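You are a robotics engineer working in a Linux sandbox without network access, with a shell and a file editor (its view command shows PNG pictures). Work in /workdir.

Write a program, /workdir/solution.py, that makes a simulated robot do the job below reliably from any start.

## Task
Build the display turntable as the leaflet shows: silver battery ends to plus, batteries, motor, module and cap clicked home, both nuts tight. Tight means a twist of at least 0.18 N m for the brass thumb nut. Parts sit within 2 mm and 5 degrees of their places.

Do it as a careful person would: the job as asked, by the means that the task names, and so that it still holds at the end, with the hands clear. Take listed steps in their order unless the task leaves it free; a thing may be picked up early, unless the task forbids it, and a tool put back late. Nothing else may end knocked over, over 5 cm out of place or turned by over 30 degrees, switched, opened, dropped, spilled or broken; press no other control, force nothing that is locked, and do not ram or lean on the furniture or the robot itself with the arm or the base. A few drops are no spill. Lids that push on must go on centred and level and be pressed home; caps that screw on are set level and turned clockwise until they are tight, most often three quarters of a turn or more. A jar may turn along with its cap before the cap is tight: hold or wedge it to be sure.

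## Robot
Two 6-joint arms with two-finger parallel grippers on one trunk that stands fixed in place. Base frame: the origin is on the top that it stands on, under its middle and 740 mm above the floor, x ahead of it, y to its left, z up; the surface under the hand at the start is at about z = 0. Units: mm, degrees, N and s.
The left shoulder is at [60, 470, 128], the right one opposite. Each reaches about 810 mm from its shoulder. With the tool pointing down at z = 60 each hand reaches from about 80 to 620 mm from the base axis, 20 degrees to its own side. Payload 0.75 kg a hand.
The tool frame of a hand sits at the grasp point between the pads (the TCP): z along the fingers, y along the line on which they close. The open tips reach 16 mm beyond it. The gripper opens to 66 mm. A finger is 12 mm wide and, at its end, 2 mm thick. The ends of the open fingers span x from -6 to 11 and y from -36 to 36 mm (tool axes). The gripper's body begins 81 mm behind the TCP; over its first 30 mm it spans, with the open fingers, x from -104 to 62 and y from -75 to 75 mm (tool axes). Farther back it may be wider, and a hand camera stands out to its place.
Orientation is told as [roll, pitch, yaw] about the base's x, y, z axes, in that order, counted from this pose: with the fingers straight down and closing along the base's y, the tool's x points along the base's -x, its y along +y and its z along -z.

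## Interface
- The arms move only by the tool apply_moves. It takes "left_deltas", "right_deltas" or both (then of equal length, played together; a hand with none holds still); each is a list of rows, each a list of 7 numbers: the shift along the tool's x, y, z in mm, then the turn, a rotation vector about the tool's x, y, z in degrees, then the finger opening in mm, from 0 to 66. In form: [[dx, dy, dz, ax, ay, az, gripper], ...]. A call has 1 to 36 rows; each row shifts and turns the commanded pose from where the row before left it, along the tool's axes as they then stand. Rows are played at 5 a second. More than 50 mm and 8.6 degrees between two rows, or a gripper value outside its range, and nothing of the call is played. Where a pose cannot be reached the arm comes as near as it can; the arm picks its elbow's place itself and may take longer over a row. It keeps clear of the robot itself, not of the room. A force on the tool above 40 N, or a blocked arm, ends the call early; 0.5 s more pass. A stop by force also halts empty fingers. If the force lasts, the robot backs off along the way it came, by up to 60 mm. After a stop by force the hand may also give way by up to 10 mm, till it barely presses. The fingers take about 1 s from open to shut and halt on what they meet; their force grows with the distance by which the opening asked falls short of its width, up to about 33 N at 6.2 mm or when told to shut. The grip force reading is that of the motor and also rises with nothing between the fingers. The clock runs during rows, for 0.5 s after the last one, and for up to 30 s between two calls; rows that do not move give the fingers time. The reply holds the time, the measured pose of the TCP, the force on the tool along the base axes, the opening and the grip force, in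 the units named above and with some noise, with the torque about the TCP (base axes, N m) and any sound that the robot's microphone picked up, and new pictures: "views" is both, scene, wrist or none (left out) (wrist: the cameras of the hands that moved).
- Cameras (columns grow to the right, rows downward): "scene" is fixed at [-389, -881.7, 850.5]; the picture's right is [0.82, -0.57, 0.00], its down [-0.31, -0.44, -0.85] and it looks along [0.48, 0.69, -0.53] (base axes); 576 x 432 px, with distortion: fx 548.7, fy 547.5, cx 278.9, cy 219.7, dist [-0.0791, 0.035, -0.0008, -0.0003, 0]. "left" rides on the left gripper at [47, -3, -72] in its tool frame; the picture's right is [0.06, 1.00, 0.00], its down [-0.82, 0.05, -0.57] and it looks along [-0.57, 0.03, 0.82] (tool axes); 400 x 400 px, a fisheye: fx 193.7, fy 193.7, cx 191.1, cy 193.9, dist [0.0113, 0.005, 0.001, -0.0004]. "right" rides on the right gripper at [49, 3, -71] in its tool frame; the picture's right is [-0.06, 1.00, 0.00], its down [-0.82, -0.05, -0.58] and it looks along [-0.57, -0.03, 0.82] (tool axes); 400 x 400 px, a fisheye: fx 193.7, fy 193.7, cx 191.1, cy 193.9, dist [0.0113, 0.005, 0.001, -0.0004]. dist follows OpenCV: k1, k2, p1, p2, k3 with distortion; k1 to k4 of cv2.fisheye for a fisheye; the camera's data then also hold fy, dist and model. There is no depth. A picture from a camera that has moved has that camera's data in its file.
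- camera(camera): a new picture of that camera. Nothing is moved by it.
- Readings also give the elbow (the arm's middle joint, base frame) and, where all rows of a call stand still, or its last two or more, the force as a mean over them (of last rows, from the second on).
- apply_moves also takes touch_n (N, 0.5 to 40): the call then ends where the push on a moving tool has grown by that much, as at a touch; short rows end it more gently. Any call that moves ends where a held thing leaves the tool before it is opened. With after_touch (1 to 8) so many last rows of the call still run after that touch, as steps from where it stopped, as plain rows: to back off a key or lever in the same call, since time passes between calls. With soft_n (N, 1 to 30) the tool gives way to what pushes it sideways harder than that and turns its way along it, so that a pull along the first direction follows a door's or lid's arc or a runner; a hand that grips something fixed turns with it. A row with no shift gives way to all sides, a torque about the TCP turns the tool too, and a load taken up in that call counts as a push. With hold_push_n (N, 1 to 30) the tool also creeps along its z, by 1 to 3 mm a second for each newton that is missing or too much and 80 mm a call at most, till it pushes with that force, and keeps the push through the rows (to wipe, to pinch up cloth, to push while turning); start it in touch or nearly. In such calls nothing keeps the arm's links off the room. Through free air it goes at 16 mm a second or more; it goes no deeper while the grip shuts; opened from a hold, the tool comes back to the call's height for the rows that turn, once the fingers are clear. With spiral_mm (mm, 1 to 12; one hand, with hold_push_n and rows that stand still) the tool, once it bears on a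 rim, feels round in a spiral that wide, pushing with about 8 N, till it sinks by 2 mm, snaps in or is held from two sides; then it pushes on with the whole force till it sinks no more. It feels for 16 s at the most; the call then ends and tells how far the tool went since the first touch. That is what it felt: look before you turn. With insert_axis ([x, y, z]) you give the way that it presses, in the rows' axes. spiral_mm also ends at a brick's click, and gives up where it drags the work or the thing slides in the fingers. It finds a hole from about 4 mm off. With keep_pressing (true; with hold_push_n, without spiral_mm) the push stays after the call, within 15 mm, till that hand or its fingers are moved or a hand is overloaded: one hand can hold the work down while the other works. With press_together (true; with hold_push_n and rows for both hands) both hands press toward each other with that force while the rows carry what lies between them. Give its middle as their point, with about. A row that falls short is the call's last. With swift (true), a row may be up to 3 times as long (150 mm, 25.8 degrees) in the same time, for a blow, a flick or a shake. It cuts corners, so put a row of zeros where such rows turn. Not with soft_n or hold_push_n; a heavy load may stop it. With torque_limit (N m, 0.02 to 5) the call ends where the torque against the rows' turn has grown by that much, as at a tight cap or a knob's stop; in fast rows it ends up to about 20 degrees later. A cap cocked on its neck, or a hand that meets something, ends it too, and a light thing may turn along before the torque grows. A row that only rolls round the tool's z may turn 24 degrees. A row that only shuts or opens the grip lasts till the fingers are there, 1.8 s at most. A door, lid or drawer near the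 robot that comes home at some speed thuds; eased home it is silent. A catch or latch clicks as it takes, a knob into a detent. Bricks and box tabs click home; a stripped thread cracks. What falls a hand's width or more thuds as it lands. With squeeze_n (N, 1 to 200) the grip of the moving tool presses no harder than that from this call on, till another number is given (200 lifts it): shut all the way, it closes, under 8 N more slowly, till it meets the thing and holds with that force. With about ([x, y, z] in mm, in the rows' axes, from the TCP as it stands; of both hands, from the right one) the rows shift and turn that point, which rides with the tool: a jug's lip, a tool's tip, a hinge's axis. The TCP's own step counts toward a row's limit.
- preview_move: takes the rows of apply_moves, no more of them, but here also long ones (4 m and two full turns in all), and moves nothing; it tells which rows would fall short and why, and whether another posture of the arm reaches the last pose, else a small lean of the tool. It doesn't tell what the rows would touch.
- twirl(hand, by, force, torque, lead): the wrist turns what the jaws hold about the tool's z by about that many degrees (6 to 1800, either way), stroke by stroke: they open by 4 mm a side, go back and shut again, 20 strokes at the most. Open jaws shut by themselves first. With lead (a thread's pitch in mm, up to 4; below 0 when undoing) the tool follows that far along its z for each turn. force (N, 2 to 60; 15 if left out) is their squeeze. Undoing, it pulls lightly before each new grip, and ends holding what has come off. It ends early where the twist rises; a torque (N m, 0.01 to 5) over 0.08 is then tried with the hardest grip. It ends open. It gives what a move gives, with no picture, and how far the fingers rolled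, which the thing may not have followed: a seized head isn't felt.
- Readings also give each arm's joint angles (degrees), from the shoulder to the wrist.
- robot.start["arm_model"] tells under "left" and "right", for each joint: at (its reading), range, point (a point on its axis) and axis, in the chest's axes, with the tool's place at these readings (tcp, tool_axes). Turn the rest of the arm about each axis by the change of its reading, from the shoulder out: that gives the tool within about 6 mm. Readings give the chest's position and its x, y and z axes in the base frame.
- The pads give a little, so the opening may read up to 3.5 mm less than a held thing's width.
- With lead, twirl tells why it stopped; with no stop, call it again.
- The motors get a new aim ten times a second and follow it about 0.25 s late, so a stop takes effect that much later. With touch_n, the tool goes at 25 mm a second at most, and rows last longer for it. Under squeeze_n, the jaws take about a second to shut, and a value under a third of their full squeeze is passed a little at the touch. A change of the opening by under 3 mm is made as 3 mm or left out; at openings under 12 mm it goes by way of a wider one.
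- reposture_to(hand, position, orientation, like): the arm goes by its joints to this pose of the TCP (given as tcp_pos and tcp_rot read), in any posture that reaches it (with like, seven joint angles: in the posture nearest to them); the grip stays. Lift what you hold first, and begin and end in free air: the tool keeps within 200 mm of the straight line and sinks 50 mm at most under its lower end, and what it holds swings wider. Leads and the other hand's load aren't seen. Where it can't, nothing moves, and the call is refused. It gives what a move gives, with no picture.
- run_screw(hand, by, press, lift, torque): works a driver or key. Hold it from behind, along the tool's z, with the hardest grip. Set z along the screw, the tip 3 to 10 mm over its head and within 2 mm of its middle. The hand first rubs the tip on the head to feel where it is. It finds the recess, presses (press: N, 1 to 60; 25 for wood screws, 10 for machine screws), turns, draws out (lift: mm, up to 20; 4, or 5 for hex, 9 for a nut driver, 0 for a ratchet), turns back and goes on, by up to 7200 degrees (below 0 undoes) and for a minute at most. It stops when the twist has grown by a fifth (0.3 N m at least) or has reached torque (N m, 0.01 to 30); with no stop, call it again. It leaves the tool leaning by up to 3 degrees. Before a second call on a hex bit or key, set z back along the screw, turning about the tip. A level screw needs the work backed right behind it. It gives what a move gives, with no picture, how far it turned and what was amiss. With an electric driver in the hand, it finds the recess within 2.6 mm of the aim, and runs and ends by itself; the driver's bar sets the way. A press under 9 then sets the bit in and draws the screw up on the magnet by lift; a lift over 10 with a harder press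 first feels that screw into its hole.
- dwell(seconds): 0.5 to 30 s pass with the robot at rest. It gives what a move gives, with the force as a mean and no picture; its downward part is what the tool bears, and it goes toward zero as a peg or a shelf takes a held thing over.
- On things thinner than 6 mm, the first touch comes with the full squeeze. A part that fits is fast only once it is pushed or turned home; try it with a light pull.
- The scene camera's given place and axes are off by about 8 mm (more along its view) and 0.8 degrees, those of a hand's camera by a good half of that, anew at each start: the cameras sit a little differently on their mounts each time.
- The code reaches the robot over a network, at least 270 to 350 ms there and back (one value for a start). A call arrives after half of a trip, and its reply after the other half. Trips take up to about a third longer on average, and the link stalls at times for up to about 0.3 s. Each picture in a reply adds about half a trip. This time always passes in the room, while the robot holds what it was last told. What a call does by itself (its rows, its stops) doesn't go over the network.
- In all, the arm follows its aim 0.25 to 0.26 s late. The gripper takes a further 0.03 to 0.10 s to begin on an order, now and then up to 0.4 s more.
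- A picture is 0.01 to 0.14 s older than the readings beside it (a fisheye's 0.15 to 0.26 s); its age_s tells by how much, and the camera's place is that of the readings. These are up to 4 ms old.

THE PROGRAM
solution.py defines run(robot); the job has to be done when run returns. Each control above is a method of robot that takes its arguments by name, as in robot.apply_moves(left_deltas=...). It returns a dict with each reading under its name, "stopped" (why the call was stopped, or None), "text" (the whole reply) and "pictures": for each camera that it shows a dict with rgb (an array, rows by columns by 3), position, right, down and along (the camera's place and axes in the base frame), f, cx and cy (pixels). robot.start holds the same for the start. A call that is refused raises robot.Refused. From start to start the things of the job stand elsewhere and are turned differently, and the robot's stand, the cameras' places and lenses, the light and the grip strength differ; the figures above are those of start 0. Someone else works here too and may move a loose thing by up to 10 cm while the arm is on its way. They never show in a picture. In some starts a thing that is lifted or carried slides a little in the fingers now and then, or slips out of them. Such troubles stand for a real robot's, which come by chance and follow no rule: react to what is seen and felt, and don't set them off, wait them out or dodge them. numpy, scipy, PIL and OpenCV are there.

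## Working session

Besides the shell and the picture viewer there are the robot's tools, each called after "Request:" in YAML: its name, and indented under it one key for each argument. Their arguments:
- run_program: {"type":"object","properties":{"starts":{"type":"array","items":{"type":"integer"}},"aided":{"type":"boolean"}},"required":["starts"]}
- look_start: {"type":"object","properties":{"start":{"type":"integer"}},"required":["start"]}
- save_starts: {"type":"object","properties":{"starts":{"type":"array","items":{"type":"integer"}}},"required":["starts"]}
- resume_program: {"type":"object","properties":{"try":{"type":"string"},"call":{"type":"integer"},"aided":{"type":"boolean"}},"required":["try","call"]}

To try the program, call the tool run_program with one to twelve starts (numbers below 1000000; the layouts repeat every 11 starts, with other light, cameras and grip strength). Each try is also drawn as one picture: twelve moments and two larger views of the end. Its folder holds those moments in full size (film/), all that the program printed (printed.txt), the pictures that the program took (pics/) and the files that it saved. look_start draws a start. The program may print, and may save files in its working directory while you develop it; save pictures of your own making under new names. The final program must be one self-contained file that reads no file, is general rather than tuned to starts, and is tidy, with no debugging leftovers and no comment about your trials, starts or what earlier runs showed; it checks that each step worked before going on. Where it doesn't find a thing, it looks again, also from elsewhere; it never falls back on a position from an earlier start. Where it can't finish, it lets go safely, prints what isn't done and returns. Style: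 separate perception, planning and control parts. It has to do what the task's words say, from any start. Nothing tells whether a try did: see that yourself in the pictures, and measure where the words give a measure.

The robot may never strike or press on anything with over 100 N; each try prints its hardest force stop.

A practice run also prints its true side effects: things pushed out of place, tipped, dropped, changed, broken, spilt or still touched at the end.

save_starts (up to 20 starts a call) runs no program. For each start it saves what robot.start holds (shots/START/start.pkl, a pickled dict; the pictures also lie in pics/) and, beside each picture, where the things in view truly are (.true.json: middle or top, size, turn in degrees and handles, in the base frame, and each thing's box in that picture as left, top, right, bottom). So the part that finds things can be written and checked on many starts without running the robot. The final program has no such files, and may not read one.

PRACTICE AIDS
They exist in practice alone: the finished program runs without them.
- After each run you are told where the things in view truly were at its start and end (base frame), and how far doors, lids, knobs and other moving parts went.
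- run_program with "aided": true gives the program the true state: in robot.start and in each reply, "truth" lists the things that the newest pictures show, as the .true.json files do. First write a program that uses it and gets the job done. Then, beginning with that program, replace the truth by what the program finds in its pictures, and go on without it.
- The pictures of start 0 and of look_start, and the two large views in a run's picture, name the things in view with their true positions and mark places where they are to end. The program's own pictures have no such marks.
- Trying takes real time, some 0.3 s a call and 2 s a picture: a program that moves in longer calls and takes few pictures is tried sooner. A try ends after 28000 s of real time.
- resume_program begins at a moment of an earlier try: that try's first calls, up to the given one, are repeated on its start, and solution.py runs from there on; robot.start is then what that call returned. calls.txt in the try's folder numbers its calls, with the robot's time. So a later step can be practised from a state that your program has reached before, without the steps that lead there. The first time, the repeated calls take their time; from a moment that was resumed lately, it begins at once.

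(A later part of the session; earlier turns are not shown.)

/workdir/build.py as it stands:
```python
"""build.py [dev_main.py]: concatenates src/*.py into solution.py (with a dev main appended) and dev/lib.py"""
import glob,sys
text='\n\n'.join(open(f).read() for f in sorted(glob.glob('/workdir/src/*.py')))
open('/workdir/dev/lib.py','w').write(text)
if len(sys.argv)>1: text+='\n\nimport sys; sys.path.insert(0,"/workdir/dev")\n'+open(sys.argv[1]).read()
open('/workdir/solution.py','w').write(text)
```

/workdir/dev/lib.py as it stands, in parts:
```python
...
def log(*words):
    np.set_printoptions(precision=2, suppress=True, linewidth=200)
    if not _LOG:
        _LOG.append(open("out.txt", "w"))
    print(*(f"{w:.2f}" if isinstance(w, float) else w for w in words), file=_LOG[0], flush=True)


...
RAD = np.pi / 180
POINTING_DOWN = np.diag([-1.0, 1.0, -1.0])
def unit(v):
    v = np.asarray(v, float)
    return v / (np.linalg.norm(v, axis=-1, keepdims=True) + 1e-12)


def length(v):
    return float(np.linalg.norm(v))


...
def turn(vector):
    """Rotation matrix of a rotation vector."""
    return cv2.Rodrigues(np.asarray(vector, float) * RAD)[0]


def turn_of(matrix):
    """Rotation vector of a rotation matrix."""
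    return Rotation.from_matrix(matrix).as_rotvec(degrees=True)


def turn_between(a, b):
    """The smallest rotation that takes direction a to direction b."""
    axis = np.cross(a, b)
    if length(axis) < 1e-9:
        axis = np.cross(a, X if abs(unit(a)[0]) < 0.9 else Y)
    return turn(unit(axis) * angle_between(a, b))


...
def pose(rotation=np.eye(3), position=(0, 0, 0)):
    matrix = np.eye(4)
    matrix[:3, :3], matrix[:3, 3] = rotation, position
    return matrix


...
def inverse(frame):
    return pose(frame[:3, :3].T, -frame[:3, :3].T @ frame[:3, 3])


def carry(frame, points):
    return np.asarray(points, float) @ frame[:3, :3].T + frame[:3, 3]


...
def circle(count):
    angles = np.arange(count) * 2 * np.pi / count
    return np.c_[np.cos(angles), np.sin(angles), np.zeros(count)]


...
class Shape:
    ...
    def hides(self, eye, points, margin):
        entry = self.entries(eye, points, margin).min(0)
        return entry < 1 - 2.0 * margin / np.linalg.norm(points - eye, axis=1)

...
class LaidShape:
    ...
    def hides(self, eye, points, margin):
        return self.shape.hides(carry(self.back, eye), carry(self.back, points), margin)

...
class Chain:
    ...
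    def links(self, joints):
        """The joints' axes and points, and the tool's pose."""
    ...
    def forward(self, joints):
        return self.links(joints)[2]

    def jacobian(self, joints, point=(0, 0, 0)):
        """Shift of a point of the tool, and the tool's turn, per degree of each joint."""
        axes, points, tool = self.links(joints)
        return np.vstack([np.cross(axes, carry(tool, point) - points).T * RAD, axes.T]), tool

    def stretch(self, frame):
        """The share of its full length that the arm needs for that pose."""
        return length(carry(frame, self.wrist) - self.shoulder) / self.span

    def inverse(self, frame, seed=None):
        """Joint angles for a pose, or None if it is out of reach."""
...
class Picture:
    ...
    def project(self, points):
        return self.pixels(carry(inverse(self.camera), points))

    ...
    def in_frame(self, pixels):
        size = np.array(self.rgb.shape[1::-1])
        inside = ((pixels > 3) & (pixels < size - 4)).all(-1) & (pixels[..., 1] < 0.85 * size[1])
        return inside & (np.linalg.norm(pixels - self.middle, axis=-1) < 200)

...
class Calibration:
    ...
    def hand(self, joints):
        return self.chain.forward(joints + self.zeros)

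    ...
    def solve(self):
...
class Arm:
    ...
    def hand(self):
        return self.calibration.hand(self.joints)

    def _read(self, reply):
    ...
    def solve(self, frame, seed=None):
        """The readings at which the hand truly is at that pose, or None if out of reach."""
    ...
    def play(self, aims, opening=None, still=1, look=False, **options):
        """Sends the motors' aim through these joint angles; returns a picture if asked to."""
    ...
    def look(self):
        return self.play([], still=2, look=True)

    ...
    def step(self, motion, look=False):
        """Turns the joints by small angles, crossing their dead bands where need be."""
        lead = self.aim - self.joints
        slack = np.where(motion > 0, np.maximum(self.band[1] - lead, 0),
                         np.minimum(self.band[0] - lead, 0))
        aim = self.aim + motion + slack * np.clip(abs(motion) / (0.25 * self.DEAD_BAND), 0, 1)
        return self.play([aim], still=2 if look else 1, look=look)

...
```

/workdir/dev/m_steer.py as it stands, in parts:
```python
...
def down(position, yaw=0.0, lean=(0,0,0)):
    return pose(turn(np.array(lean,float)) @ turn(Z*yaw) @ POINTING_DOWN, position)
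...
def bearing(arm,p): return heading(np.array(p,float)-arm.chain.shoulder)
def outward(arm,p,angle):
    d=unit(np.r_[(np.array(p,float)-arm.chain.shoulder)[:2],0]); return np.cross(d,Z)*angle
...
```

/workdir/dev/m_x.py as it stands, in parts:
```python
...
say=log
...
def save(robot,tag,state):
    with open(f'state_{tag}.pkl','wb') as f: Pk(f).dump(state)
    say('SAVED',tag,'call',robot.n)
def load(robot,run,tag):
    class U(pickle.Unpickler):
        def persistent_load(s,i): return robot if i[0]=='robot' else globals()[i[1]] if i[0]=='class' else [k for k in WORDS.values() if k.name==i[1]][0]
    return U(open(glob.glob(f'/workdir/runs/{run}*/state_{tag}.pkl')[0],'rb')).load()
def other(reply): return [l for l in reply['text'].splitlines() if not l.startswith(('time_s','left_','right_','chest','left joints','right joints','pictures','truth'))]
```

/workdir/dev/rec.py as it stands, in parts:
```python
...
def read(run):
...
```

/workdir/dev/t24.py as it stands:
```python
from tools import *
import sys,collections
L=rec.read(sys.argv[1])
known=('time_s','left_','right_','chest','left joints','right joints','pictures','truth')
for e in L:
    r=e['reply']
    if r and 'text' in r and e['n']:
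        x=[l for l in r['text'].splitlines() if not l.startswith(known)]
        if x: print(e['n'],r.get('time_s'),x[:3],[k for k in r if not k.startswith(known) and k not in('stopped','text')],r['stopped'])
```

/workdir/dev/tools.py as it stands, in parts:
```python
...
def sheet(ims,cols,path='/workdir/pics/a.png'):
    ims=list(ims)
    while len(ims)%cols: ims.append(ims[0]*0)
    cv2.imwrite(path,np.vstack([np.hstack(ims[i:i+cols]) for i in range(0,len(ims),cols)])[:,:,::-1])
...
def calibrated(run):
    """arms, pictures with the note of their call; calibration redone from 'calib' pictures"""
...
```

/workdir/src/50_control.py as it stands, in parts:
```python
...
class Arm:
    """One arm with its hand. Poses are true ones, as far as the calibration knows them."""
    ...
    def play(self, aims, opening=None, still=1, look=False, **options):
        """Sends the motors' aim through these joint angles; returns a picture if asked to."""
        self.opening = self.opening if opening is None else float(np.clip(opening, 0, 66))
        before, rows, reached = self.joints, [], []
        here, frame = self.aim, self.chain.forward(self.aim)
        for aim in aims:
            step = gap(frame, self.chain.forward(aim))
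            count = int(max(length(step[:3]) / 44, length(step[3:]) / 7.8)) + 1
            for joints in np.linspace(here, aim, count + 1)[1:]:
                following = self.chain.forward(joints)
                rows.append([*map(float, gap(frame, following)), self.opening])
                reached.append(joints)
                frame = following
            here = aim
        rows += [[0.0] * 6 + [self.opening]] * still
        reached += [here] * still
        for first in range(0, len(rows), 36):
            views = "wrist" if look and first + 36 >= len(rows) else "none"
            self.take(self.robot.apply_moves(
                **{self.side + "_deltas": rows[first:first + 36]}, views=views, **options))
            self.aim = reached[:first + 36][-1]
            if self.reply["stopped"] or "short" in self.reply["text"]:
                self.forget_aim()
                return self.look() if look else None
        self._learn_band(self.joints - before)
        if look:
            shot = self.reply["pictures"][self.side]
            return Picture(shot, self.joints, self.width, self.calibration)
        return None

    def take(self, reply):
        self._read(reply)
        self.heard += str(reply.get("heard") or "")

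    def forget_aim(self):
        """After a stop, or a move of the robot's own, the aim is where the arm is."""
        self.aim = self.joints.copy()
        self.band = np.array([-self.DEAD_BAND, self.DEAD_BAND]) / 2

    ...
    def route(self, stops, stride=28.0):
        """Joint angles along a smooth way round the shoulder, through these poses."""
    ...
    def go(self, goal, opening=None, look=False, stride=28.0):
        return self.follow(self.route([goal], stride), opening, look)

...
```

```bash
cd /workdir; f=runs/019_start17/out.txt; sed -n '/PLAN motor/,/PLAN white/p' $f | cut -c1-150; tail -5 runs/019_start17/calls.txt | cut -c1-400; cd dev; python3 - <<'E'
from tools import *
L=rec.read('019')
for e in L[-4:]:
    if e['reply']: print(e['name'],e['args'] if e['name']!='apply_moves' else '',[l for l in e['reply']['text'].splitlines() if not l.startswith(('right','chest'))])
E
python3 t24.py 019 | cut -c1-250
```

```text
PLAN motor 1.18 left 7.00
motor fit 0.54 [ 0.12  0.81 -0.27  0.04  0.03  0.  ]
  at [ 0.66 -0.22  0.56]
 fit2 0.50 [ 0.16  0.57 -0.76  0.29  0.03  0.  ]
 closed 24.80 29.80 [ 0.44 -0.4   5.29]
 before [ 3.05 -0.4  25.49] held [ 2.18  0.35 24.33] [ 0.35 -0.82  0.5   0.05 -0.28  0.35] 0.41
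 put cost 1.70 0.92
 inhand [-0.14  0.47 -0.    1.44  0.75  0.  ] 0.40 24.80
 chassis [-0.04  0.41  0.    0.01 -0.09 -0.05] 0.63 357
  at [ 0.84 -1.12  7.88]
     lower 0.00 [ 1.13 -1.44  7.67] [-0.53  0.22 -0.02] [-1.1  1.1  1. ] 
     lower 5.60 [ 1.11 -1.34  7.2 ] [-0.75  0.22  0.05] [ 2.3 -5.3 12.2] 
     lower 11.20 [-0.34  0.96  3.97] [-0.17  0.93  0.29] [ 0.3 -0.7 14.2] 
     lower 0 [-0.45  0.83  3.97] [-0.26  0.98  0.28] [-0.2 -0.4  4.3] 
     lower 5.60 [-0.5   0.93  3.94] [-0.3   1.11  0.37] [ 0.6 -2.8 11.9] 
     lower 11.20 [-0.74  1.25  2.92] [-0.27  1.2   0.47] [ 1.6 -4.2 14. ] 
     lower 11.20 [-0.8   1.23  2.74] [-0.49  1.65  0.65] [-0.9  0.8 13.3] 
     lower 16.80 [-0.54  1.17  1.9 ] [-0.99  2.01  0.99] [-0.8  2.7 16.4] 
     lower 16.80 [-0.56  1.14  1.8 ] [-1.08  2.05  1.08] [ 2.8 -6.3 20.6] 
     lower 22.40 [-0.67  1.3   0.95] [-1.27  2.36  1.26] [ 2.4 -5.2 24.4] 
     lower 22.40 [-0.67  1.3   0.95] [-1.27  2.36  1.26] [-0.1  0.5 23.9] 
     lower 28.00 [-0.59  1.37  0.85] [-1.36  2.41  1.34] [ 3.4 -6.7 31.8] 
     lower 28 [-0.59  1.27  0.85] [-1.36  2.41  1.34] [ 2.4 -7.2 31.8] 
 inhand [-0.95  3.4   0.27  2.79 -0.29 -0.  ] 0.36 24.40
 seated [-0.03  0.34  3.22 -7.61  0.29 -0.01] 0.56
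 chassis [-0.09  0.14  0.06  0.   -0.07 -0.03] 0.65 356
SAVED 4 call 139
PLAN white gear 0.33 right 0.00
341 639.2 s apply_moves
342 640.5 s apply_moves
343 641.8 s apply_moves
344 709.0 s twirl
345 710.8 s apply_moves
apply_moves  ['time_s: 640.5', 'left_tcp_pos: [258.0, 48.3, 100.2]', 'left_tcp_rot: [-2.2, 2.4, -56.7]', 'left_force: [-1.1, 4.9, 7.7]', 'left_torque: [-0.09, -0.01, -0.07]', 'left_gripper_width: 24.4', 'left_grasp_force: 29.9', 'left_joint angles: [63.8, 25.4, 0.0, 78.8, 2.5, 77.9, 6.5]', 'left_elbow: [140.8, 306.2, 373.0]', "left joints allow a turn about the tool's z of: [180.0, -160.0]"]
apply_moves  ['time_s: 641.8', 'left_tcp_pos: [258.0, 48.3, 100.2]', 'left_tcp_rot: [-2.2, 2.4, -56.7]', 'left_force: [-1.6, 4.2, 7.6]', 'left_mean force: [-1.28, 4.68, 7.47]', 'left_torque: [-0.1, -0.04, -0.08]', 'left_gripper_width: 24.4', 'left_grasp_force: 30.1', 'left_joint angles: [63.8, 25.4, 0.0, 78.8, 2.5, 77.9, 6.5]', 'left_elbow: [140.8, 306.2, 373.0]', "left joints allow a turn about the tool's z of: [180.0, -160.0]"]
twirl {'hand': 'left', 'by': 720, 'force': 15, 'torque': 0.22, 'lead': 1.0} ['time_s: 709.0', 'left_tcp_pos: [251.8, 51.5, 90.6]', 'left_tcp_rot: [1.4, -5.9, 120.1]', 'left_force: [-2.3, 7.7, 0.4]', 'left_mean force: [-2.86, 8.05, 0.34]', 'left_torque: [-0.05, 0.04, -0.16]', 'left_gripper_width: 32.3', 'left_grasp_force: 13.2', 'left_joint angles: [64.6, 27.3, 0.0, 77.8, 1.9, 80.6, -175.6]', 'left_elbow: [141.9, 298.2, 366.9]', 'fingers rolled: 193.0', 'strokes: 4', 'stopped: the grip shut on nothing']
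apply_moves  ['time_s: 710.8', 'left_tcp_pos: [253.2, 49.4, 91.2]', 'left_tcp_rot: [1.3, -5.2, 120.3]', 'left_force: [0.7, 0.5, 0.5]', 'left_mean force: [-0.36, 2.35, -0.43]', 'left_torque: [0.09, 0.05, -0.02]', 'left_gripper_width: 32.7', 'left_grasp_force: 1.3', 'left_joint angles: [64.6, 27.3, 0.0, 77.6, 1.8, 80.1, -175.5]', 'left_elbow: [141.9, 298.2, 366.9]', "left joints allow a turn about the tool's z of: [0.0, -350.0]"]
24 123.6 ['the left upper arm leant on something, up to 8 N'] ['the left upper arm leant on something, up to 8 N'] None
48 163.0 ['heard: snap'] ['heard'] None
73 208.1 ['heard: snap'] ['heard'] None
101 259.9 ['heard: snap'] ['heard'] None
344 709.0 ['fingers rolled: 193.0', 'strokes: 4', 'stopped: the grip shut on nothing'] ['fingers rolled', 'strokes'] the grip shut on nothing
```

View /workdir/runs/019_start17/film.png

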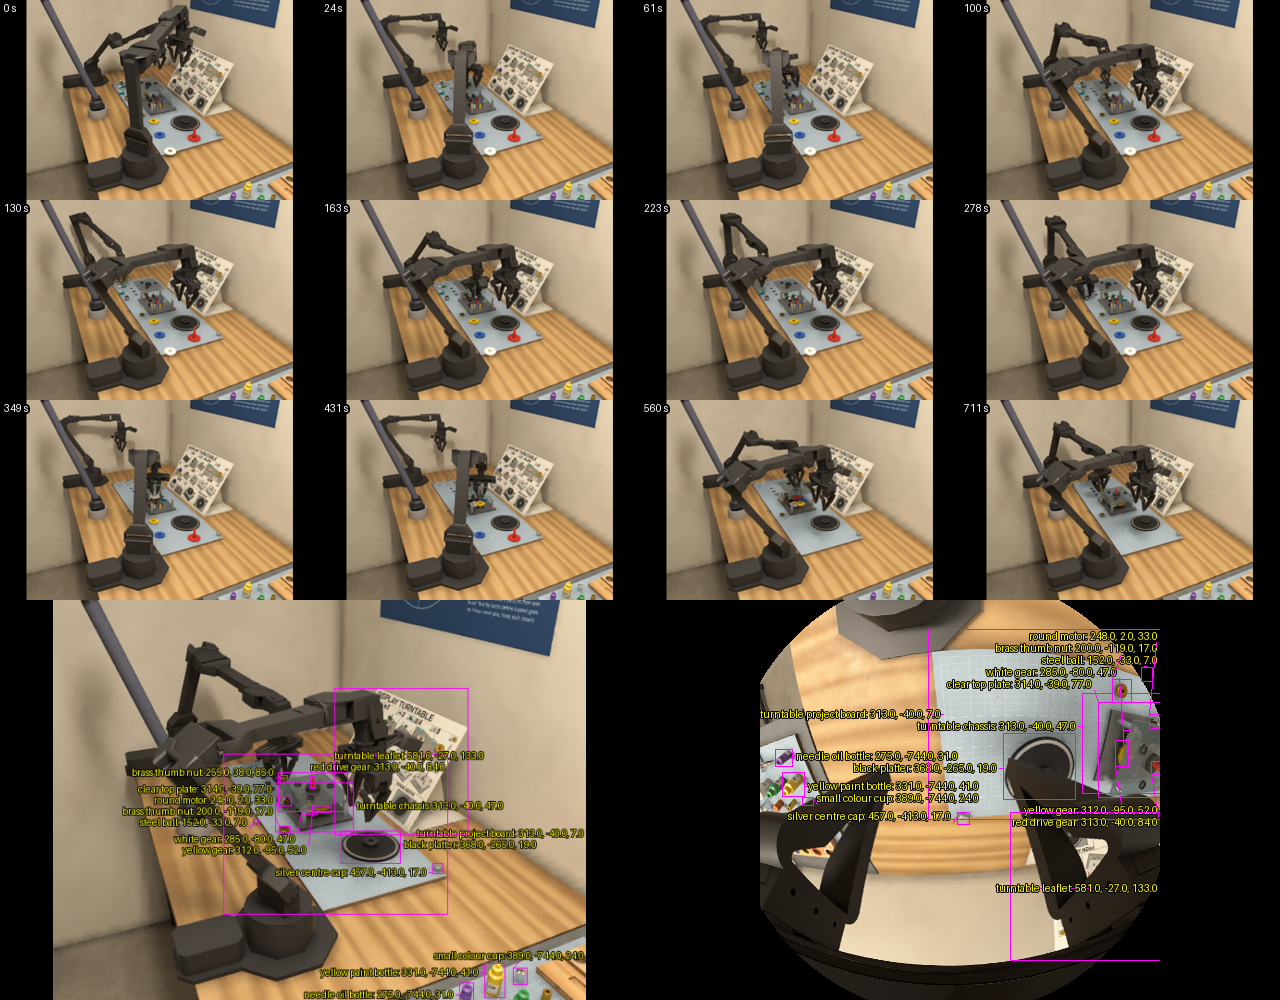

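```bash
cd /workdir/dev; python3 - <<'E'
from tools import *
import glob,os
L=rec.read('019')
for e in L[20:32]:
    r=e['reply']
    if r: print(e['n'],r['time_s'],len(e['args'].get('left_deltas',[])),r['left_tcp_pos'],r['left_tcp_rot'],r['left_joint angles'],r['left_elbow'],r['right_tcp_pos'],r['right_elbow'])
for d in sorted(glob.glob('../runs/*/log.pkl')):
    n=d.split('/')[2]
    for e in rec.read(n):
        r=e['reply']
        if r and 'leant' in r.get('text',''): print(n,e['n'],[l for l in r['text'].splitlines() if 'leant' in l],r['left_joint angles'],r['left_elbow'])
E
```

```text
12 61.2 0 [268.5, 420.9, 220.3] [-1.3, -0.3, -0.2] [12.2, -27.9, 0.0, 118.1, 1.2, 89.3, 11.9] [-26.1, 489.1, 421.0] [296.2, -24.2, 130.8] [119.9, -298.0, 374.1]
13 66.0 0 [268.5, 420.9, 220.3] [-1.3, -0.4, -0.2] [12.2, -27.9, 0.0, 118.1, 1.2, 89.3, 11.9] [-26.1, 489.1, 421.0] [270.2, -415.2, 222.8] [-22.1, -490.0, 422.1]
14 70.6 18 [355.0, 71.4, 217.5] [-4.1, -7.3, -27.7] [53.3, 22.3, 0.0, 61.6, 0.5, 87.9, 25.3] [160.9, 335.1, 383.1] [269.7, -415.4, 222.5] [-22.1, -490.0, 422.1]
15 73.9 9 [316.4, -19.6, 173.7] [-3.3, -14.0, -59.9] [61.3, 30.6, 0.0, 57.3, 3.0, 78.1, 0.7] [158.1, 290.9, 356.1] [269.5, -415.7, 222.3] [-23.0, -490.0, 422.0]
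16 78.9 19 [338.4, -7.3, 162.5] [-6.6, 0.9, 9.5] [58.5, 38.8, 0.0, 44.1, 3.4, 91.2, 68.3] [182.1, 270.0, 323.9] [269.1, -415.8, 222.1] [-23.0, -490.0, 422.0]
17 83.9 19 [317.9, 22.3, 149.5] [-0.9, 6.0, 80.4] [58.8, 29.3, 0.0, 63.0, 3.3, 82.5, 138.9] [163.0, 299.9, 360.1] [268.8, -415.9, 222.0] [-23.0, -490.0, 422.0]
18 92.4 36 [291.1, -25.6, 161.6] [1.1, -6.2, -96.9] [64.1, 37.0, 0.0, 47.6, 2.4, 89.6, -32.7] [160.0, 265.0, 332.1] [268.5, -416.0, 222.0] [-23.0, -490.0, 422.0]
19 95.5 11 [286.0, -34.0, 161.4] [4.2, -4.6, -129.6] [65.0, 38.9, 0.0, 44.3, 2.3, 91.1, -64.3] [159.1, 257.1, 324.1] [268.4, -416.0, 222.0] [-23.0, -490.0, 422.0]
010_start13 52 ['the left upper arm leant on something, up to 46 N'] [89.4, -33.0, 0.0, 154.4, -2.2, 35.8, 2.0] [58.9, 583.2, 412.1]
010_start13 53 ['the left upper arm leant on something, up to 8 N'] [46.8, -3.5, 0.0, 113.1, -0.3, 69.3, 1.5] [88.0, 439.9, 430.9]
010_start14 14 ['the left upper arm leant on something, up to 37 N'] [41.0, -24.7, 0.0, 127.0, -0.2, 80.3, 29.0] [6.2, 517.0, 425.2]
010_start14 15 ['the left upper arm leant on something, up to 41 N'] [-9.7, -30.7, 0.0, 130.7, -1.5, 82.2, -2.9] [-41.1, 453.2, 415.8]
010_start14 96 ['the left upper arm leant on something, up to 48 N'] [57.6, -21.9, 0.0, 148.4, 1.3, 45.9, -29.9] [30.2, 517.9, 429.0]
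010_start14 97 ['the left upper arm leant on something, up to 6 N'] [57.6, -21.9, 0.0, 148.2, 1.3, 46.1, -30.3] [30.2, 517.9, 429.0]
010_start14 98 ['the left upper arm leant on something, up to 48 N'] [57.6, -21.9, 0.0, 146.0, 1.6, 51.4, -31.7] [30.2, 517.9, 429.0]
010_start14 99 ['the left upper arm leant on something, up to 24 N'] [24.0, 15.4, 0.0, 83.9, -0.1, 81.7, 2.4] [185.1, 414.0, 400.9]
010_start14 112 ['the left upper arm leant on something, up to 47 N'] [37.0, -25.9, 0.0, 149.6, -0.3, 52.0, -42.4] [-2.0, 516.8, 424.1]
010_start14 114 ['the left upper arm leant on something, up to 49 N'] [37.0, -25.9, 0.0, 147.0, -0.2, 57.3, -43.4] [-2.2, 517.1, 423.9]
010_start14 115 ['the left upper arm leant on something, up to 17 N'] [12.9, -28.6, 0.0, 119.8, -0.5, 89.4, 16.1] [-29.0, 490.2, 420.1]
010_start15 77 ['the left upper arm leant on something, up to 40 N'] [43.1, -54.1, 0.0, 160.1, 4.8, 54.8, -3.6] [-92.1, 612.1, 351.9]
010_start15 78 ['the left upper arm leant on something, up to 41 N'] [42.5, -54.8, 0.0, 152.6, 5.0, 65.1, -4.2] [-95.0, 613.1, 349.9]
010_start17 14 ['the left upper arm leant on something, up to 20 N'] [37.8, -24.2, 0.0, 125.7, 3.3, 81.3, 26.4] [6.2, 512.0, 425.9]
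010_start17 15 ['the left upper arm leant on something, up to 21 N'] [-13.3, -29.2, 0.0, 128.9, 4.4, 82.8, -7.7] [-31.8, 448.0, 418.9]
010_start17 52 ['the left upper arm leant on something, up to 34 N'] [67.9, -22.1, 0.0, 138.0, 2.9, 44.6, 1.2] [38.1, 523.1, 427.9]
010_start17 53 ['the left upper arm leant on something, up to 5 N'] [36.9, 12.2, 0.0, 88.6, 3.1, 82.3, 1.9] [157.0, 397.0, 409.0]
010_start17 66 ['the left upper arm leant on something, up to 44 N'] [54.8, -21.9, 0.0, 146.1, 3.1, 47.6, -30.8] [27.0, 516.0, 429.1]
010_start17 68 ['the left upper arm leant on something, up to 59 N'] [54.9, -21.9, 0.0, 143.2, 2.8, 52.8, -30.4] [27.1, 516.9, 428.9]
010_start17 69 ['the left upper arm leant on something, up to 56 N'] [55.0, -22.0, 0.0, 143.2, 1.0, 57.6, -21.8] [27.1, 516.9, 428.9]
010_start17 70 ['the left upper arm leant on something, up to 57 N'] [55.1, -21.9, 0.0, 143.6, 2.4, 61.4, -14.7] [28.1, 516.9, 428.9]
010_start17 71 ['the left upper arm leant on something, up to 6 N'] [54.9, -21.9, 0.0, 143.6, 3.3, 61.7, -15.4] [27.2, 516.1, 429.1]
010_start17 72 ['the left upper arm leant on something, up to 58 N'] [54.6, -21.9, 0.0, 147.0, 2.8, 61.1, -2.7] [27.2, 516.1, 429.1]
010_start17 73 ['the left upper arm leant on something, up to 6 N'] [54.6, -21.9, 0.0, 147.0, 3.5, 61.6, -3.1] [27.2, 516.1, 429.1]
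010_start17 74 ['the left upper arm leant on something, up to 47 N'] [53.4, -22.0, 0.0, 146.9, 3.8, 62.9, 28.4] [26.0, 516.1, 429.0]
010_start17 76 ['the left upper arm leant on something, up to 44 N'] [53.4, -22.0, 0.0, 146.9, 3.5, 63.5, -5.8] [26.0, 516.1, 429.0]
010_start17 78 ['the left upper arm leant on something, up to 55 N'] [53.6, -22.0, 0.0, 148.3, 2.0, 60.6, -4.3] [26.0, 515.9, 428.1]
010_start17 79 ['the left upper arm leant on something, up to 17 N'] [53.3, -22.0, 0.0, 148.2, 3.6, 62.5, -5.3] [26.0, 516.0, 429.0]
010_start17 80 ['the left upper arm leant on something, up to 56 N'] [53.8, -22.0, 0.1, 145.3, 2.8, 67.3, -5.0] [26.0, 516.0, 429.0]
010_start17 81 ['the left upper arm leant on something, up to 26 N'] [38.9, -23.8, 0.0, 135.1, 3.9, 74.3, 1.0] [8.2, 512.1, 427.0]
010_start17 82 ['the left upper arm leant on something, up to 17 N'] [38.9, -22.8, 0.0, 138.6, 3.9, 67.1, 1.3] [12.1, 509.2, 428.0]
010_start17 87 ['the left upper arm leant on something, up to 64 N'] [40.9, -23.3, 0.1, 146.7, 3.3, 56.4, -53.5] [11.8, 512.0, 426.9]
010_start17 88 ['the left upper arm leant on something, up to 19 N'] [40.9, -23.3, 0.0, 146.5, 3.8, 56.9, -54.3] [11.8, 512.0, 426.9]
010_start17 89 ['the left upper arm leant on something, up to 66 N'] [41.0, -23.3, 0.1, 143.3, 3.8, 62.6, -54.2] [11.8, 512.0, 426.9]
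010_start17 96 ['the left upper arm leant on something, up to 69 N'] [27.1, -27.9, 0.1, 155.1, -0.3, 38.4, -0.8] [-18.0, 510.1, 421.0]
010_start17 97 ['the left upper arm leant on something, up to 36 N'] [27.0, -27.8, 0.1, 154.8, -0.2, 38.5, -0.9] [-18.0, 510.1, 421.0]
010_start17 98 ['the left upper arm leant on something, up to 71 N'] [27.0, -27.9, 0.1, 153.5, -2.6, 43.1, 1.0] [-18.0, 510.1, 421.0]
010_start17 99 ['the left upper arm leant on something, up to 18 N'] [12.5, -28.0, 0.1, 118.8, 4.4, 92.5, 13.9] [-26.0, 489.1, 420.9]
010_start21 14 ['the left upper arm leant on something, up to 41 N'] [42.9, -24.7, 0.0, 126.7, -1.0, 79.6, 22.5] [6.9, 519.1, 424.8]
010_start21 15 ['the left upper arm leant on something, up to 5 N'] [42.9, -24.8, 0.0, 126.7, -1.0, 79.6, 22.5] [8.0, 519.1, 424.9]
010_start21 16 ['the left upper arm leant on something, up to 5 N'] [-13.2, -32.7, 0.0, 130.2, 0.3, 81.9, -14.4] [-48.8, 444.2, 413.0]
010_start21 81 ['the left upper arm leant on something, up to 41 N'] [70.9, -21.7, 0.0, 146.5, -0.3, 33.9, -6.9] [41.9, 523.0, 429.0]
010_start21 83 ['the left upper arm leant on something, up to 48 N'] [70.8, -21.8, 0.0, 144.0, 0.1, 40.4, -5.2] [41.9, 523.0, 429.0]
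010_start21 84 ['the left upper arm leant on something, up to 23 N'] [40.3, 12.0, 0.0, 92.9, 0.2, 74.8, -5.7] [152.1, 392.0, 408.9]
012_start15 101 ['the left upper arm leant on something, up to 114 N'] [44.1, -53.7, 0.0, 149.8, 3.4, 66.1, -0.3] [-88.9, 614.0, 354.0]
012_start15 102 ['the left upper arm leant on something, up to 55 N'] [43.6, -53.7, 0.0, 163.9, -5.1, 47.1, 10.1] [-89.0, 612.1, 354.0]
012_start15 104 ['the left upper arm leant on something, up to 55 N'] [43.3, -53.8, 0.0, 160.4, -9.0, 53.3, 14.4] [-91.0, 612.0, 352.9]
019_start17 24 ['the left upper arm leant on something, up to 8 N'] [30.1, -22.4, 0.0, 143.0, 11.0, 56.8, 120.3] [9.1, 500.0, 428.0]
```

```bash
cd /workdir
cd dev; cat > t25.py <<'E'
from tools import *
ims=[]
for run in ('010_start17','010_start13'):
  arms,P=calibrated(run);n=0
  for p in P:
    if p.tag in('survey','part') and p.side=='left':
        ch=arms[p.side].calibration.chassis
        pts=np.array([(x,y,0) for y in(600,650,700) for x in range(-300,400,12)],float)
        uv=p.project(carry(ch,pts)); ok=p.in_frame(uv)&~p.fingers.hides(carry(inverse(p.hand),p.eye),carry(inverse(p.hand)@ch,pts),2)
        if ok.sum()>90 and n<2 and carry(inverse(ch),p.eye)[1]>380 and p.tag=='survey':
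            im=cv2.resize(p.rgb,None,fx=1.5,fy=1.5,interpolation=cv2.INTER_CUBIC);n+=1
            for a in uv[ok]: cv2.circle(im,tuple((a*1.5).astype(int)),1,(255,0,0),-1)
            ims.append(im)
print(len(ims)); sheet(ims[:4],2)
E
python3 t25.py
```

```text
2
```

View /workdir/pics/a.png

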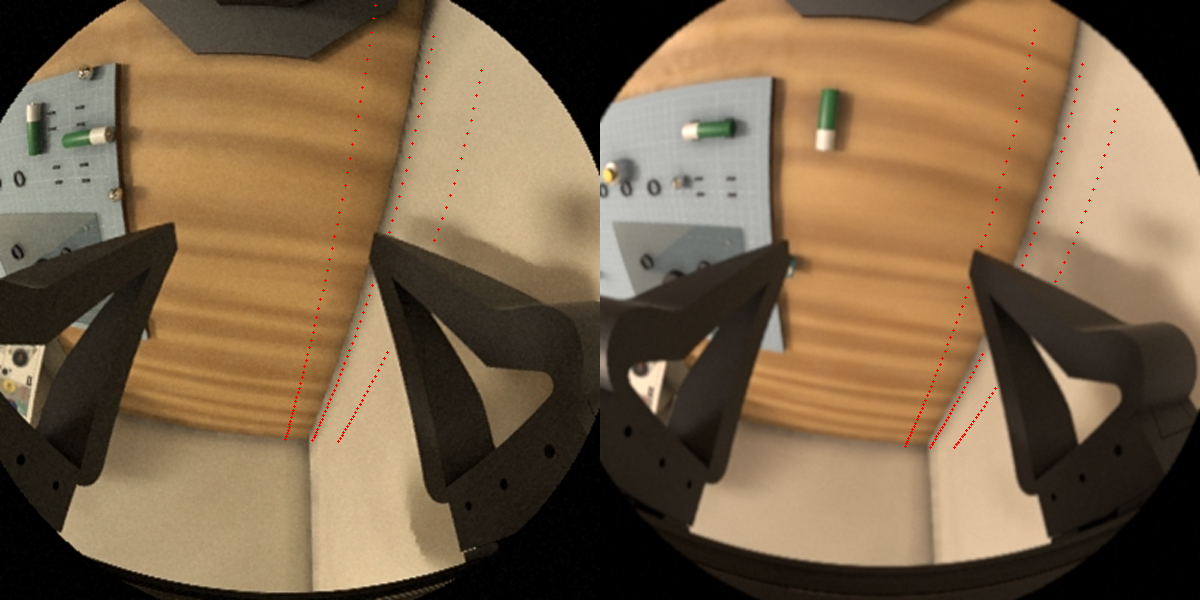

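```bash
cd /workdir/dev; cat > t26.py <<'E'
from tools import *
from scipy.optimize import least_squares
rows=[];free=[]
for run in ('010_start13','010_start14','010_start15','010_start17','010_start21','012'):
    arms,P=calibrated(run);a=arms['left'];L=[e for e in rec.read(run) if e['reply'] and 'left_tcp_pos' in e['reply']]
    back=inverse(a.calibration.chassis)
    for e,nx in zip(L,L[1:]):
        a._read(e['reply']);q=a.joints+a.calibration.zeros
        axes,pts,_=a.chain.links(q);s=pts[1];lat=axes[1];u=turn(-lat*np.degrees(np.arctan2(60,300)))@unit(pts[2]-s);f=np.cross(lat,u)
        R=back[:3,:3];row=[carry(back,s)[1],(R@u)[1],(R@f)[1],abs((R@lat)[1])]
        if 'leant' in e['reply']['text'] and 'leant' in nx['reply']['text']: rows.append(row+[q[0],q[1]])
        elif 'leant' not in nx['reply']['text']: free.append(row+[q[0],q[1]])
    del P
rows=np.array(rows);free=np.array(free)
def y(p,r): return r[:,0]+p[0]*r[:,1]-p[1]*r[:,2]+p[2]*r[:,3]
s=least_squares(lambda p:y(p,rows)-640,[310,15,50],loss='cauchy');print(s.x,u)
print(np.c_[rows[:,4:],y(s.x,rows)-640][::2].round(1).tolist());print(np.sort(y(s.x,free))[-8:])
E
python3 t26.py
```

```text
[316.69   9.95  48.97] [-0.45  0.11  0.89]
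[[89.4, -32.8, -0.0], [57.6, -21.7, 6.3], [57.7, -21.7, 6.1], [43.0, -53.9, -18.4], [68.0, -21.5, 3.9], [54.9, -21.5, 0.6], [54.9, -21.3, -0.3], [54.5, -21.3, -0.5], [53.3, -21.4, -0.7], [39.0, -23.2, -7.1], [40.9, -22.8, -6.2], [27.0, -27.2, -15.2], [42.9, -24.8, 1.8], [70.9, -21.8, 5.9]]
[632.1  634.09 636.89 639.33 639.58 639.97 640.53 645.61]
```

```bash
cd /workdir
cat > dev/m_e3.py <<'E'
exec(open('/workdir/dev/m_x.py').read())
def run(robot):
    robot=Rec(robot); arms,w,arm,part,held,goal=load(robot,'019','nut'); point=np.array([0,0,held[2,3]])
    axis=carry(goal,held[:3,3]); E5=np.eye(6)[5]
    def where(): return carry(arm.hand,point)-axis
    def show(t): say(t,'j5',arm.joints[5],where(),'tilt',(arm.hand[:3,2]+Z)[:2]/RAD,'lead',arm.aim-arm.joints,'F',arm.force,'T',arm.reply[arm.side+'_torque'],arm.width,arm.heard,[(t['centre'],t['yaw']) for t in arm.reply.get('truth',[]) if 'nut' in t['name'] and t['centre'][2]>60 or 'chassis' in t['name']])
    show('start'); h=where()[2]
    for stroke in range(5):
        arm.play([arm.joints+arm.SAG],34,still=2); show('open')
        q=arm.joints.copy(); q[5]=140
        arm.play([q+arm.SAG]); show('back')
        g=pose(turn_between(arm.hand[:3,2],-Z)@arm.hand[:3,:3]); g[:3,3]=axis+Z*h-g[:3,:3]@point
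        for i in range(3):
            J,_=arm.chain.jacobian(arm.joints+arm.calibration.zeros,point)
            arm.step(np.linalg.solve(J,np.r_[carry(g,point)-carry(arm.hand,point),turn_of(g[:3,:3]@arm.hand[:3,:3].T)]))
        show('centred'); arm.play([],0,still=2); arm.look(); show('shut')
        for k in range(7):
            J,_=arm.chain.jacobian(arm.joints+arm.calibration.zeros,point)
            strain=J[2]*-7/(1000*RAD*arm.STIFFNESS)
            base=arm.joints+arm.SAG+strain
            arm.play([base,base-40*E5],torque_limit=0.3); show('  turn')
            if arm.reply['stopped']: say(other(arm.reply)); break
        arm.look(); show('end'); h=where()[2]
E
python3 build.py dev/m_e3.py
```

```text
(no output)
```

Request:
resume_program:
  try: "019_start17"
  call: 343
  aided: true

```text
start 17: the program crashed; ended at 676 s after 17 calls; force stops 0; side effects: none; picture: runs/020_start17/film.png
truly, at the start (base frame, mm): white gear middle [205.0, -433.0, 17.0], turned 127.0 degrees; yellow gear middle [234.0, -191.0, 17.0], turned 45.0 degrees; blue gear middle [213.0, -310.0, 17.0], turned -90.0 degrees; red drive gear middle [342.0, -391.0, 39.0], turned -25.0 degrees; clear top plate middle [373.0, 235.0, 18.0], turned -90.0 degrees; steel ball middle [278.0, 359.0, 17.0], turned -75.0 degrees; steel ball middle [168.0, 334.0, 17.0], turned 150.0 degrees; steel ball middle [152.0, -33.0, 7.0], turned 77.0 degrees; black platter middle [368.0, -265.0, 19.0], turned -90.0 degrees; green battery middle [209.0, 267.0, 17.0], turned 175.0 degrees; green battery middle [225.0, 334.0, 17.0], turned 92.0 degrees; brass thumb nut middle [305.0, 97.0, 17.0], turned -41.0 degrees; brass thumb nut middle [200.0, -119.0, 17.0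], turned 120.0 degrees; round motor middle [185.0, 88.0, 22.0], turned 16.0 degrees; speed module middle [179.0, 174.0, 19.0], turned 167.0 degrees; silver centre cap middle [457.0, -413.0, 17.0], turned 50.0 degrees
truly, at the end (base frame, mm): white gear middle [285.0, -80.0, 47.0], turned -177.0 degrees; yellow gear middle [312.0, -94.0, 52.0], turned 44.0 degrees; red drive gear middle [313.0, -40.0, 84.0], turned 15.0 degrees; clear top plate middle [314.0, -39.0, 77.0], turned -90.0 degrees; steel ball middle [152.0, -33.0, 7.0], turned 77.0 degrees; black platter middle [368.0, -265.0, 19.0], turned -90.0 degrees; brass thumb nut middle [255.0, 38.0, 85.0], turned 75.0 degrees; brass thumb nut middle [200.0, -119.0, 16.0], turned 120.0 degrees; round motor middle [248.0, 2.0, 33.0], turned 27.0 degrees; silver centre cap middle [457.0, -413.0, 16.0], turned 50.0 degrees; turntable chassis middle [313.0, -40.0, 47.0], turned -90.0 degrees; turntable project board middle [313.0, -40.0, 7.0], turned -90.0 degrees; turntable leaflet middle [581.0, -27.0, 133.0], turned -89.0 degrees; needle oil bottle middle [275.0, -744.0, 31.0], turned -90.0 degrees; yellow paint bottle middle [331.0, -744.0, 41.0], turned -90.0 degrees; small colour cup middle [389.0, -744.0, 24.0], turned -90.0 degrees
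Traceback (most recent call last):
  File "solution.py", line 1166, in run
    arm.play([q+arm.SAG]); show('back')
    ~~~~~~~~^^^^^^^^^^^^^
  File "solution.py", line 1040, in play
    self.take(self.robot.apply_moves(
              ~~~~~~~~~~~~~~~~~~~~~~^
  File "/workdir/dev/rec.py", line 12, in call
    r=getattr(s._r,name)(**k); s._put(name,k,r); return r
Refused: row 1 steps farther than a row can; nothing moved
```

```bash
cd /workdir; cat $(ls -d runs/*/ | tail -1)out.txt | tr -s ' ' | cut -c1-260
```

```text
start j5 6.49 [ 0.67 -1.41 6.43] tilt [ 0.64 -0.24] lead [ 0.17 1.51 -0.09 0.29 0.1 -0.12] F [-1.28 4.68 7.47] T [-0.1, -0.04, -0.08] 24.40 [([255.0, 38.0, 85.0], -15.0), ([313.0, -40.0, 47.0], -90.0)]
open j5 6.51 [ 1.2 -0.85 4.44] tilt [ 0.75 -0.05] lead [ 0. -0.39 -0.36 0.19 0.18 -0.03] F [ 1.84 -2.62 -1.12] T [0.02, 0.08, -0.07] 34.30 [([255.0, 38.0, 85.0], -15.0), ([313.0, -40.0, 47.0], -90.0)]
back j5 139.80 [1.8 0.12 4.21] tilt [ 1.04 -0.08] lead [ 0.02 -0. -0.66 0.23 0.44 0.2 ] F [ 1.9 -3.9 -0.1] T [0.02, 0.09, -0.08] 34.30 [([255.0, 38.0, 85.0], -15.0), ([313.0, -40.0, 47.0], -90.0)]
centred j5 139.40 [ 0.6 -1.45 7.8 ] tilt [ 0.04 -0.42] lead [-0.25 0.92 -0.35 0.25 0.56 0.15] F [ 1.2 -1.7 2.6] T [0.03, 0.06, -0.07] 34.30 [([255.0, 38.0, 85.0], -15.0), ([313.0, -40.0, 47.0], -90.0)]
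shut j5 139.40 [-0.58 -1.14 7.15] tilt [-0.15 -0.37] lead [-0.29 0.95 -0.52 0.1 0.58 0.15] F [ 0.4 -2.16 5.19] T [0.12, -0.06, -0.02] 24.80 [([255.0, 38.0, 85.0], -15.0), ([313.0, -40.0, 47.0], -90.0)]
 turn j5 99.87 [-1.12 -0.51 6.94] tilt [ 0.06 -0.71] lead [-0.04 0.9 -0.43 -0.03 0.7 -0.47] F [ 3.6 -6.9 8.2] T [0.17, 0.14, 0.08] 24.80 [([255.0, 38.0, 85.0], -54.0), ([313.0, -40.0, 47.0], -90.0)]
 turn j5 60.26 [-1.32 0.17 6.64] tilt [ 0.39 -0.87] lead [-0.1 0.8 -0.28 0.2 0.56 -0.4 ] F [-0.4 -0.5 1.8] T [-0.17, -0.01, 0.11] 24.80 [([255.0, 38.0, 85.0], -94.0), ([313.0, -40.0, 47.0], -90.0)]
 turn j5 20.75 [-0.82 0.94 6.56] tilt [ 0.74 -1.11] lead [-0.01 0.83 -0.29 0.23 0.63 -0.49] F [ 1.4 -3.6 2.9] T [-0.03, 0.1, 0.1] 24.80 [([255.0, 38.0, 85.0], -133.0), ([313.0, -40.0, 47.0], -90.0)]
 turn j5 -18.82 [-0.24 1.4 6.16] tilt [ 1. -1.44] lead [ 0.04 0.79 -0.29 0.15 0.75 -0.43] F [ 2.6 -5.7 3.9] T [-0.03, 0.16, 0.1] 24.80 [([255.0, 38.0, 85.0], -172.0), ([313.0, -40.0, 47.0], -90.0)]
 turn j5 -58.06 [0.85 1.05 6.08] tilt [ 1.33 -1.79] lead [ 0.03 0.67 -0.03 0.21 0.71 -0.76] F [ 2.4 -4.9 2.8] T [0.12, 0.22, 0.11] 24.80 [([255.0, 38.0, 85.0], 149.0), ([313.0, -40.0, 47.0], -90.0)]
 turn j5 -97.72 [2.34 0.5 5.79] tilt [ 1.63 -2.21] lead [ 0.1 0.62 0.01 0.15 0.8 -0.34] F [ 2.3 -5.2 4.1] T [0.19, 0.03, 0.08] 24.40 [([255.0, 38.0, 85.0], 114.0), ([313.0, -40.0, 47.0], -90.0)]
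 turn j5 -137.09 [ 2.39 -1.34 5.69] tilt [ 1.84 -2.79] lead [-0.05 0.6 0.08 -0.02 0.88 -0.63] F [ 1.2 -3.1 1.3] T [-0.12, 0.0, 0.09] 24.40 [([255.0, 38.0, 85.0], 75.0), ([313.0, -40.0, 47.0], -90.0)]
end j5 -137.05 [ 2.41 -1.37 5.72] tilt [ 1.93 -2.83] lead [-0.08 0.65 0. 0.05 0.98 -0.67] F [ 0.55 -2.56 1.35] T [-0.21, -0.03, 0.13] 24.40 [([255.0, 38.0, 85.0], 75.0), ([313.0, -40.0, 47.0], -90.0)]
open j5 -137.14 [ 3.49 -2.41 5.22] tilt [ 2.22 -3.16] lead [ 0.01 -0.24 -0.34 0.13 0.55 0.09] F [ 3.59 -6.77 0.41] T [0.08, 0.1, 0.0] 34.30 [([255.0, 38.0, 85.0], 75.0), ([313.0, -40.0, 47.0], -90.0)]
```

```bash
cd /workdir; python3 - <<'E'
p='/workdir/src/50_control.py'; s=open(p).read()
s=s.replace("count = int(max(length(step[:3]) / 44, length(step[3:]) / 7.8)) + 1","count = int(max(length(step[:3]) / 44, length(step[3:]) / 7.8, abs(aim - here).max() / 7.8)) + 1")
s=s.replace('''    def forget_aim(self):''','''    def reposture(self, joints):
        """Goes to these joint angles in a way that leaves the motors' aim exactly known."""
        tool = inverse(self.chain.base) @ self.chain.forward(joints)
        angles = Rotation.from_matrix(tool[:3, :3] @ POINTING_DOWN).as_euler("xyz", degrees=True)
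        self.take(self.robot.reposture_to(
            hand=self.side, position=tool[:3, 3].tolist(), orientation=angles.tolist(),
            like=np.insert(joints, 2, 0.0).tolist()))
        self.aim = np.array(joints)

    def forget_aim(self):''')
open(p,'w').write(s)
E
cat > dev/m_e4.py <<'E'
exec(open('/workdir/dev/m_x.py').read())
def run(robot):
    robot=Rec(robot); arms={s:Arm(robot,s) for s in('left','right')}; rng=np.random.default_rng(1); D=[]
    for s,a in arms.items():
        a.reposture(a.solve(down((340,440*(1 if s=='left' else -1),220)))); say(other(a.reply),a.reply['time_s'],a.aim-a.joints)
    for s,a in arms.items():
        sg=1 if s=='left' else -1
        def note(tag):
            D.append((s,tag,a.aim.copy(),a.joints.copy(),a.force.copy(),np.array(a.reply[s+'_torque']),a.chain.jacobian(a.joints)[0]))
        for i in range(16):
            while True:
                p=np.array([rng.uniform(200,400),sg*rng.uniform(20,330),rng.uniform(130,170)])
                g=down(p,bearing(a,p)+rng.uniform(-150,150),outward(a,p,rng.uniform(-5,20)))
                if a.solve(g) is not None and .7<a.chain.stretch(g)<.975: break
            a.play(a.route([g]),still=4); note('go')
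            for k in range(2):
                d=rng.choice([-1,1],6)*1.5
                a.play([a.aim+d*j/3 for j in(1,2,3)],still=4); note(d)
                a.play([],still=4); note('rest')
        a.go(down((340,440*sg,220)))
    pickle.dump(D,open('lead.pkl','wb'))
E
python3 build.py dev/m_e4.py
```

```text
(no output)
```

Request:
run_program:
  starts: [15,12]
  aided: true

```text
start 15: the program ran to its end; ended at 489 s after 174 calls; force stops 0; side effects: none; picture: runs/021_start15/film.png
truly, at the start (base frame, mm): white gear middle [349.0, -186.0, 17.0], turned -80.0 degrees; yellow gear middle [168.0, -155.0, 17.0], turned -155.0 degrees; blue gear middle [226.0, -228.0, 17.0], turned -72.0 degrees; red drive gear middle [317.0, -301.0, 39.0], turned 100.0 degrees; clear top plate middle [373.0, 335.0, 18.0], turned -90.0 degrees; steel ball middle [267.0, 452.0, 17.0], turned -16.0 degrees; steel ball middle [163.0, 95.0, 17.0], turned 37.0 degrees; steel ball middle [239.0, 294.0, 17.0], turned -116.0 degrees; black platter middle [451.0, -330.0, 19.0], turned 169.0 degrees; green battery middle [164.0, 203.0, 17.0], turned 8.0 degrees; green battery middle [134.0, 153.0, 7.0], turned -92.0 degrees; brass thumb nut middle [242.0, 185.0, 17.0], turned -114.0 degrees; brass thumb nut middle [187.0, -8.0, 17.0], turned -135.0 degrees; round motor middle [188.0, 346.0, 22.0], turned 131.0 degrees; speed module middle [212.0, 467.0, 16.0], turned 78.0 degrees; silver centre cap middle [450.0, -198.0, 17.0], turned -35.0 degrees
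truly, at the end (base frame, mm): white gear middle [349.0, -186.0, 17.0], turned -80.0 degrees; yellow gear middle [168.0, -155.0, 17.0], turned -155.0 degrees; blue gear middle [226.0, -228.0, 17.0], turned -72.0 degrees; red drive gear middle [317.0, -301.0, 39.0], turned 100.0 degrees; clear top plate middle [373.0, 335.0, 18.0], turned -90.0 degrees; steel ball middle [267.0, 452.0, 17.0], turned -16.0 degrees; steel ball middle [163.0, 95.0, 17.0], turned 37.0 degrees; steel ball middle [239.0, 294.0, 17.0], turned -116.0 degrees; black platter middle [451.0, -330.0, 19.0], turned 169.0 degrees; green battery middle [164.0, 203.0, 17.0], turned 8.0 degrees; green battery middle [134.0, 153.0, 7.0], turned -92.0 degrees; brass thumb nut middle [242.0, 185.0, 17.0], turned -114.0 degrees; brass thumb nut middle [187.0, -8.0, 17.0], turned -135.0 degrees; round motor middle [188.0, 346.0, 22.0], turned 131.0 degrees; speed module middle [212.0, 467.0, 16.0], turned 78.0 degrees; silver centre cap middle [450.0, -198.0, 17.0], turned -35.0 degrees

start 12: the program ran to its end; ended at 491 s after 174 calls; force stops 0; side effects: none; picture: runs/021_start12/film.png
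truly, at the start (base frame, mm): white gear middle [517.0, -288.0, 16.0], turned 86.0 degrees; yellow gear middle [225.0, -63.0, 17.0], turned 19.0 degrees; blue gear middle [228.0, -137.0, 17.0], turned -9.0 degrees; red drive gear middle [382.0, -257.0, 39.0], turned -45.0 degrees; clear top plate middle [423.0, 385.0, 18.0], turned -90.0 degrees; steel ball middle [202.0, 93.0, 7.0], turned 99.0 degrees; steel ball middle [246.0, 240.0, 17.0], turned -90.0 degrees; steel ball middle [238.0, 303.0, 17.0], turned 110.0 degrees; black platter middle [418.0, -115.0, 19.0], turned -90.0 degrees; green battery middle [308.0, 249.0, 17.0], turned 150.0 degrees; green battery middle [203.0, 197.0, 7.0], turned -88.0 degrees; brass thumb nut middle [257.0, 140.0, 17.0], turned -126.0 degrees; brass thumb nut middle [288.0, -100.0, 17.0], turned 127.0 degrees; round motor middle [247.0, 410.0, 22.0], turned -13.0 degrees; speed module middle [241.0, 18.0, 19.0], turned 39.0 degrees; silver centre cap middle [319.0, -154.0, 17.0], turned 151.0 degrees
truly, at the end (base frame, mm): white gear middle [517.0, -288.0, 16.0], turned 86.0 degrees; yellow gear middle [225.0, -63.0, 17.0], turned 19.0 degrees; blue gear middle [228.0, -137.0, 17.0], turned -9.0 degrees; red drive gear middle [382.0, -257.0, 39.0], turned -45.0 degrees; clear top plate middle [423.0, 385.0, 18.0], turned -90.0 degrees; steel ball middle [202.0, 93.0, 7.0], turned 99.0 degrees; steel ball middle [246.0, 240.0, 17.0], turned -90.0 degrees; steel ball middle [238.0, 303.0, 17.0], turned 110.0 degrees; black platter middle [418.0, -115.0, 19.0], turned -90.0 degrees; green battery middle [308.0, 249.0, 17.0], turned 150.0 degrees; green battery middle [203.0, 197.0, 7.0], turned -88.0 degrees; brass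 thumb nut middle [257.0, 140.0, 17.0], turned -126.0 degrees; brass thumb nut middle [288.0, -100.0, 17.0], turned 127.0 degrees; round motor middle [247.0, 410.0, 22.0], turned -13.0 degrees; speed module middle [241.0, 18.0, 19.0], turned 39.0 degrees; silver centre cap middle [319.0, -154.0, 17.0], turned 151.0 degrees
```

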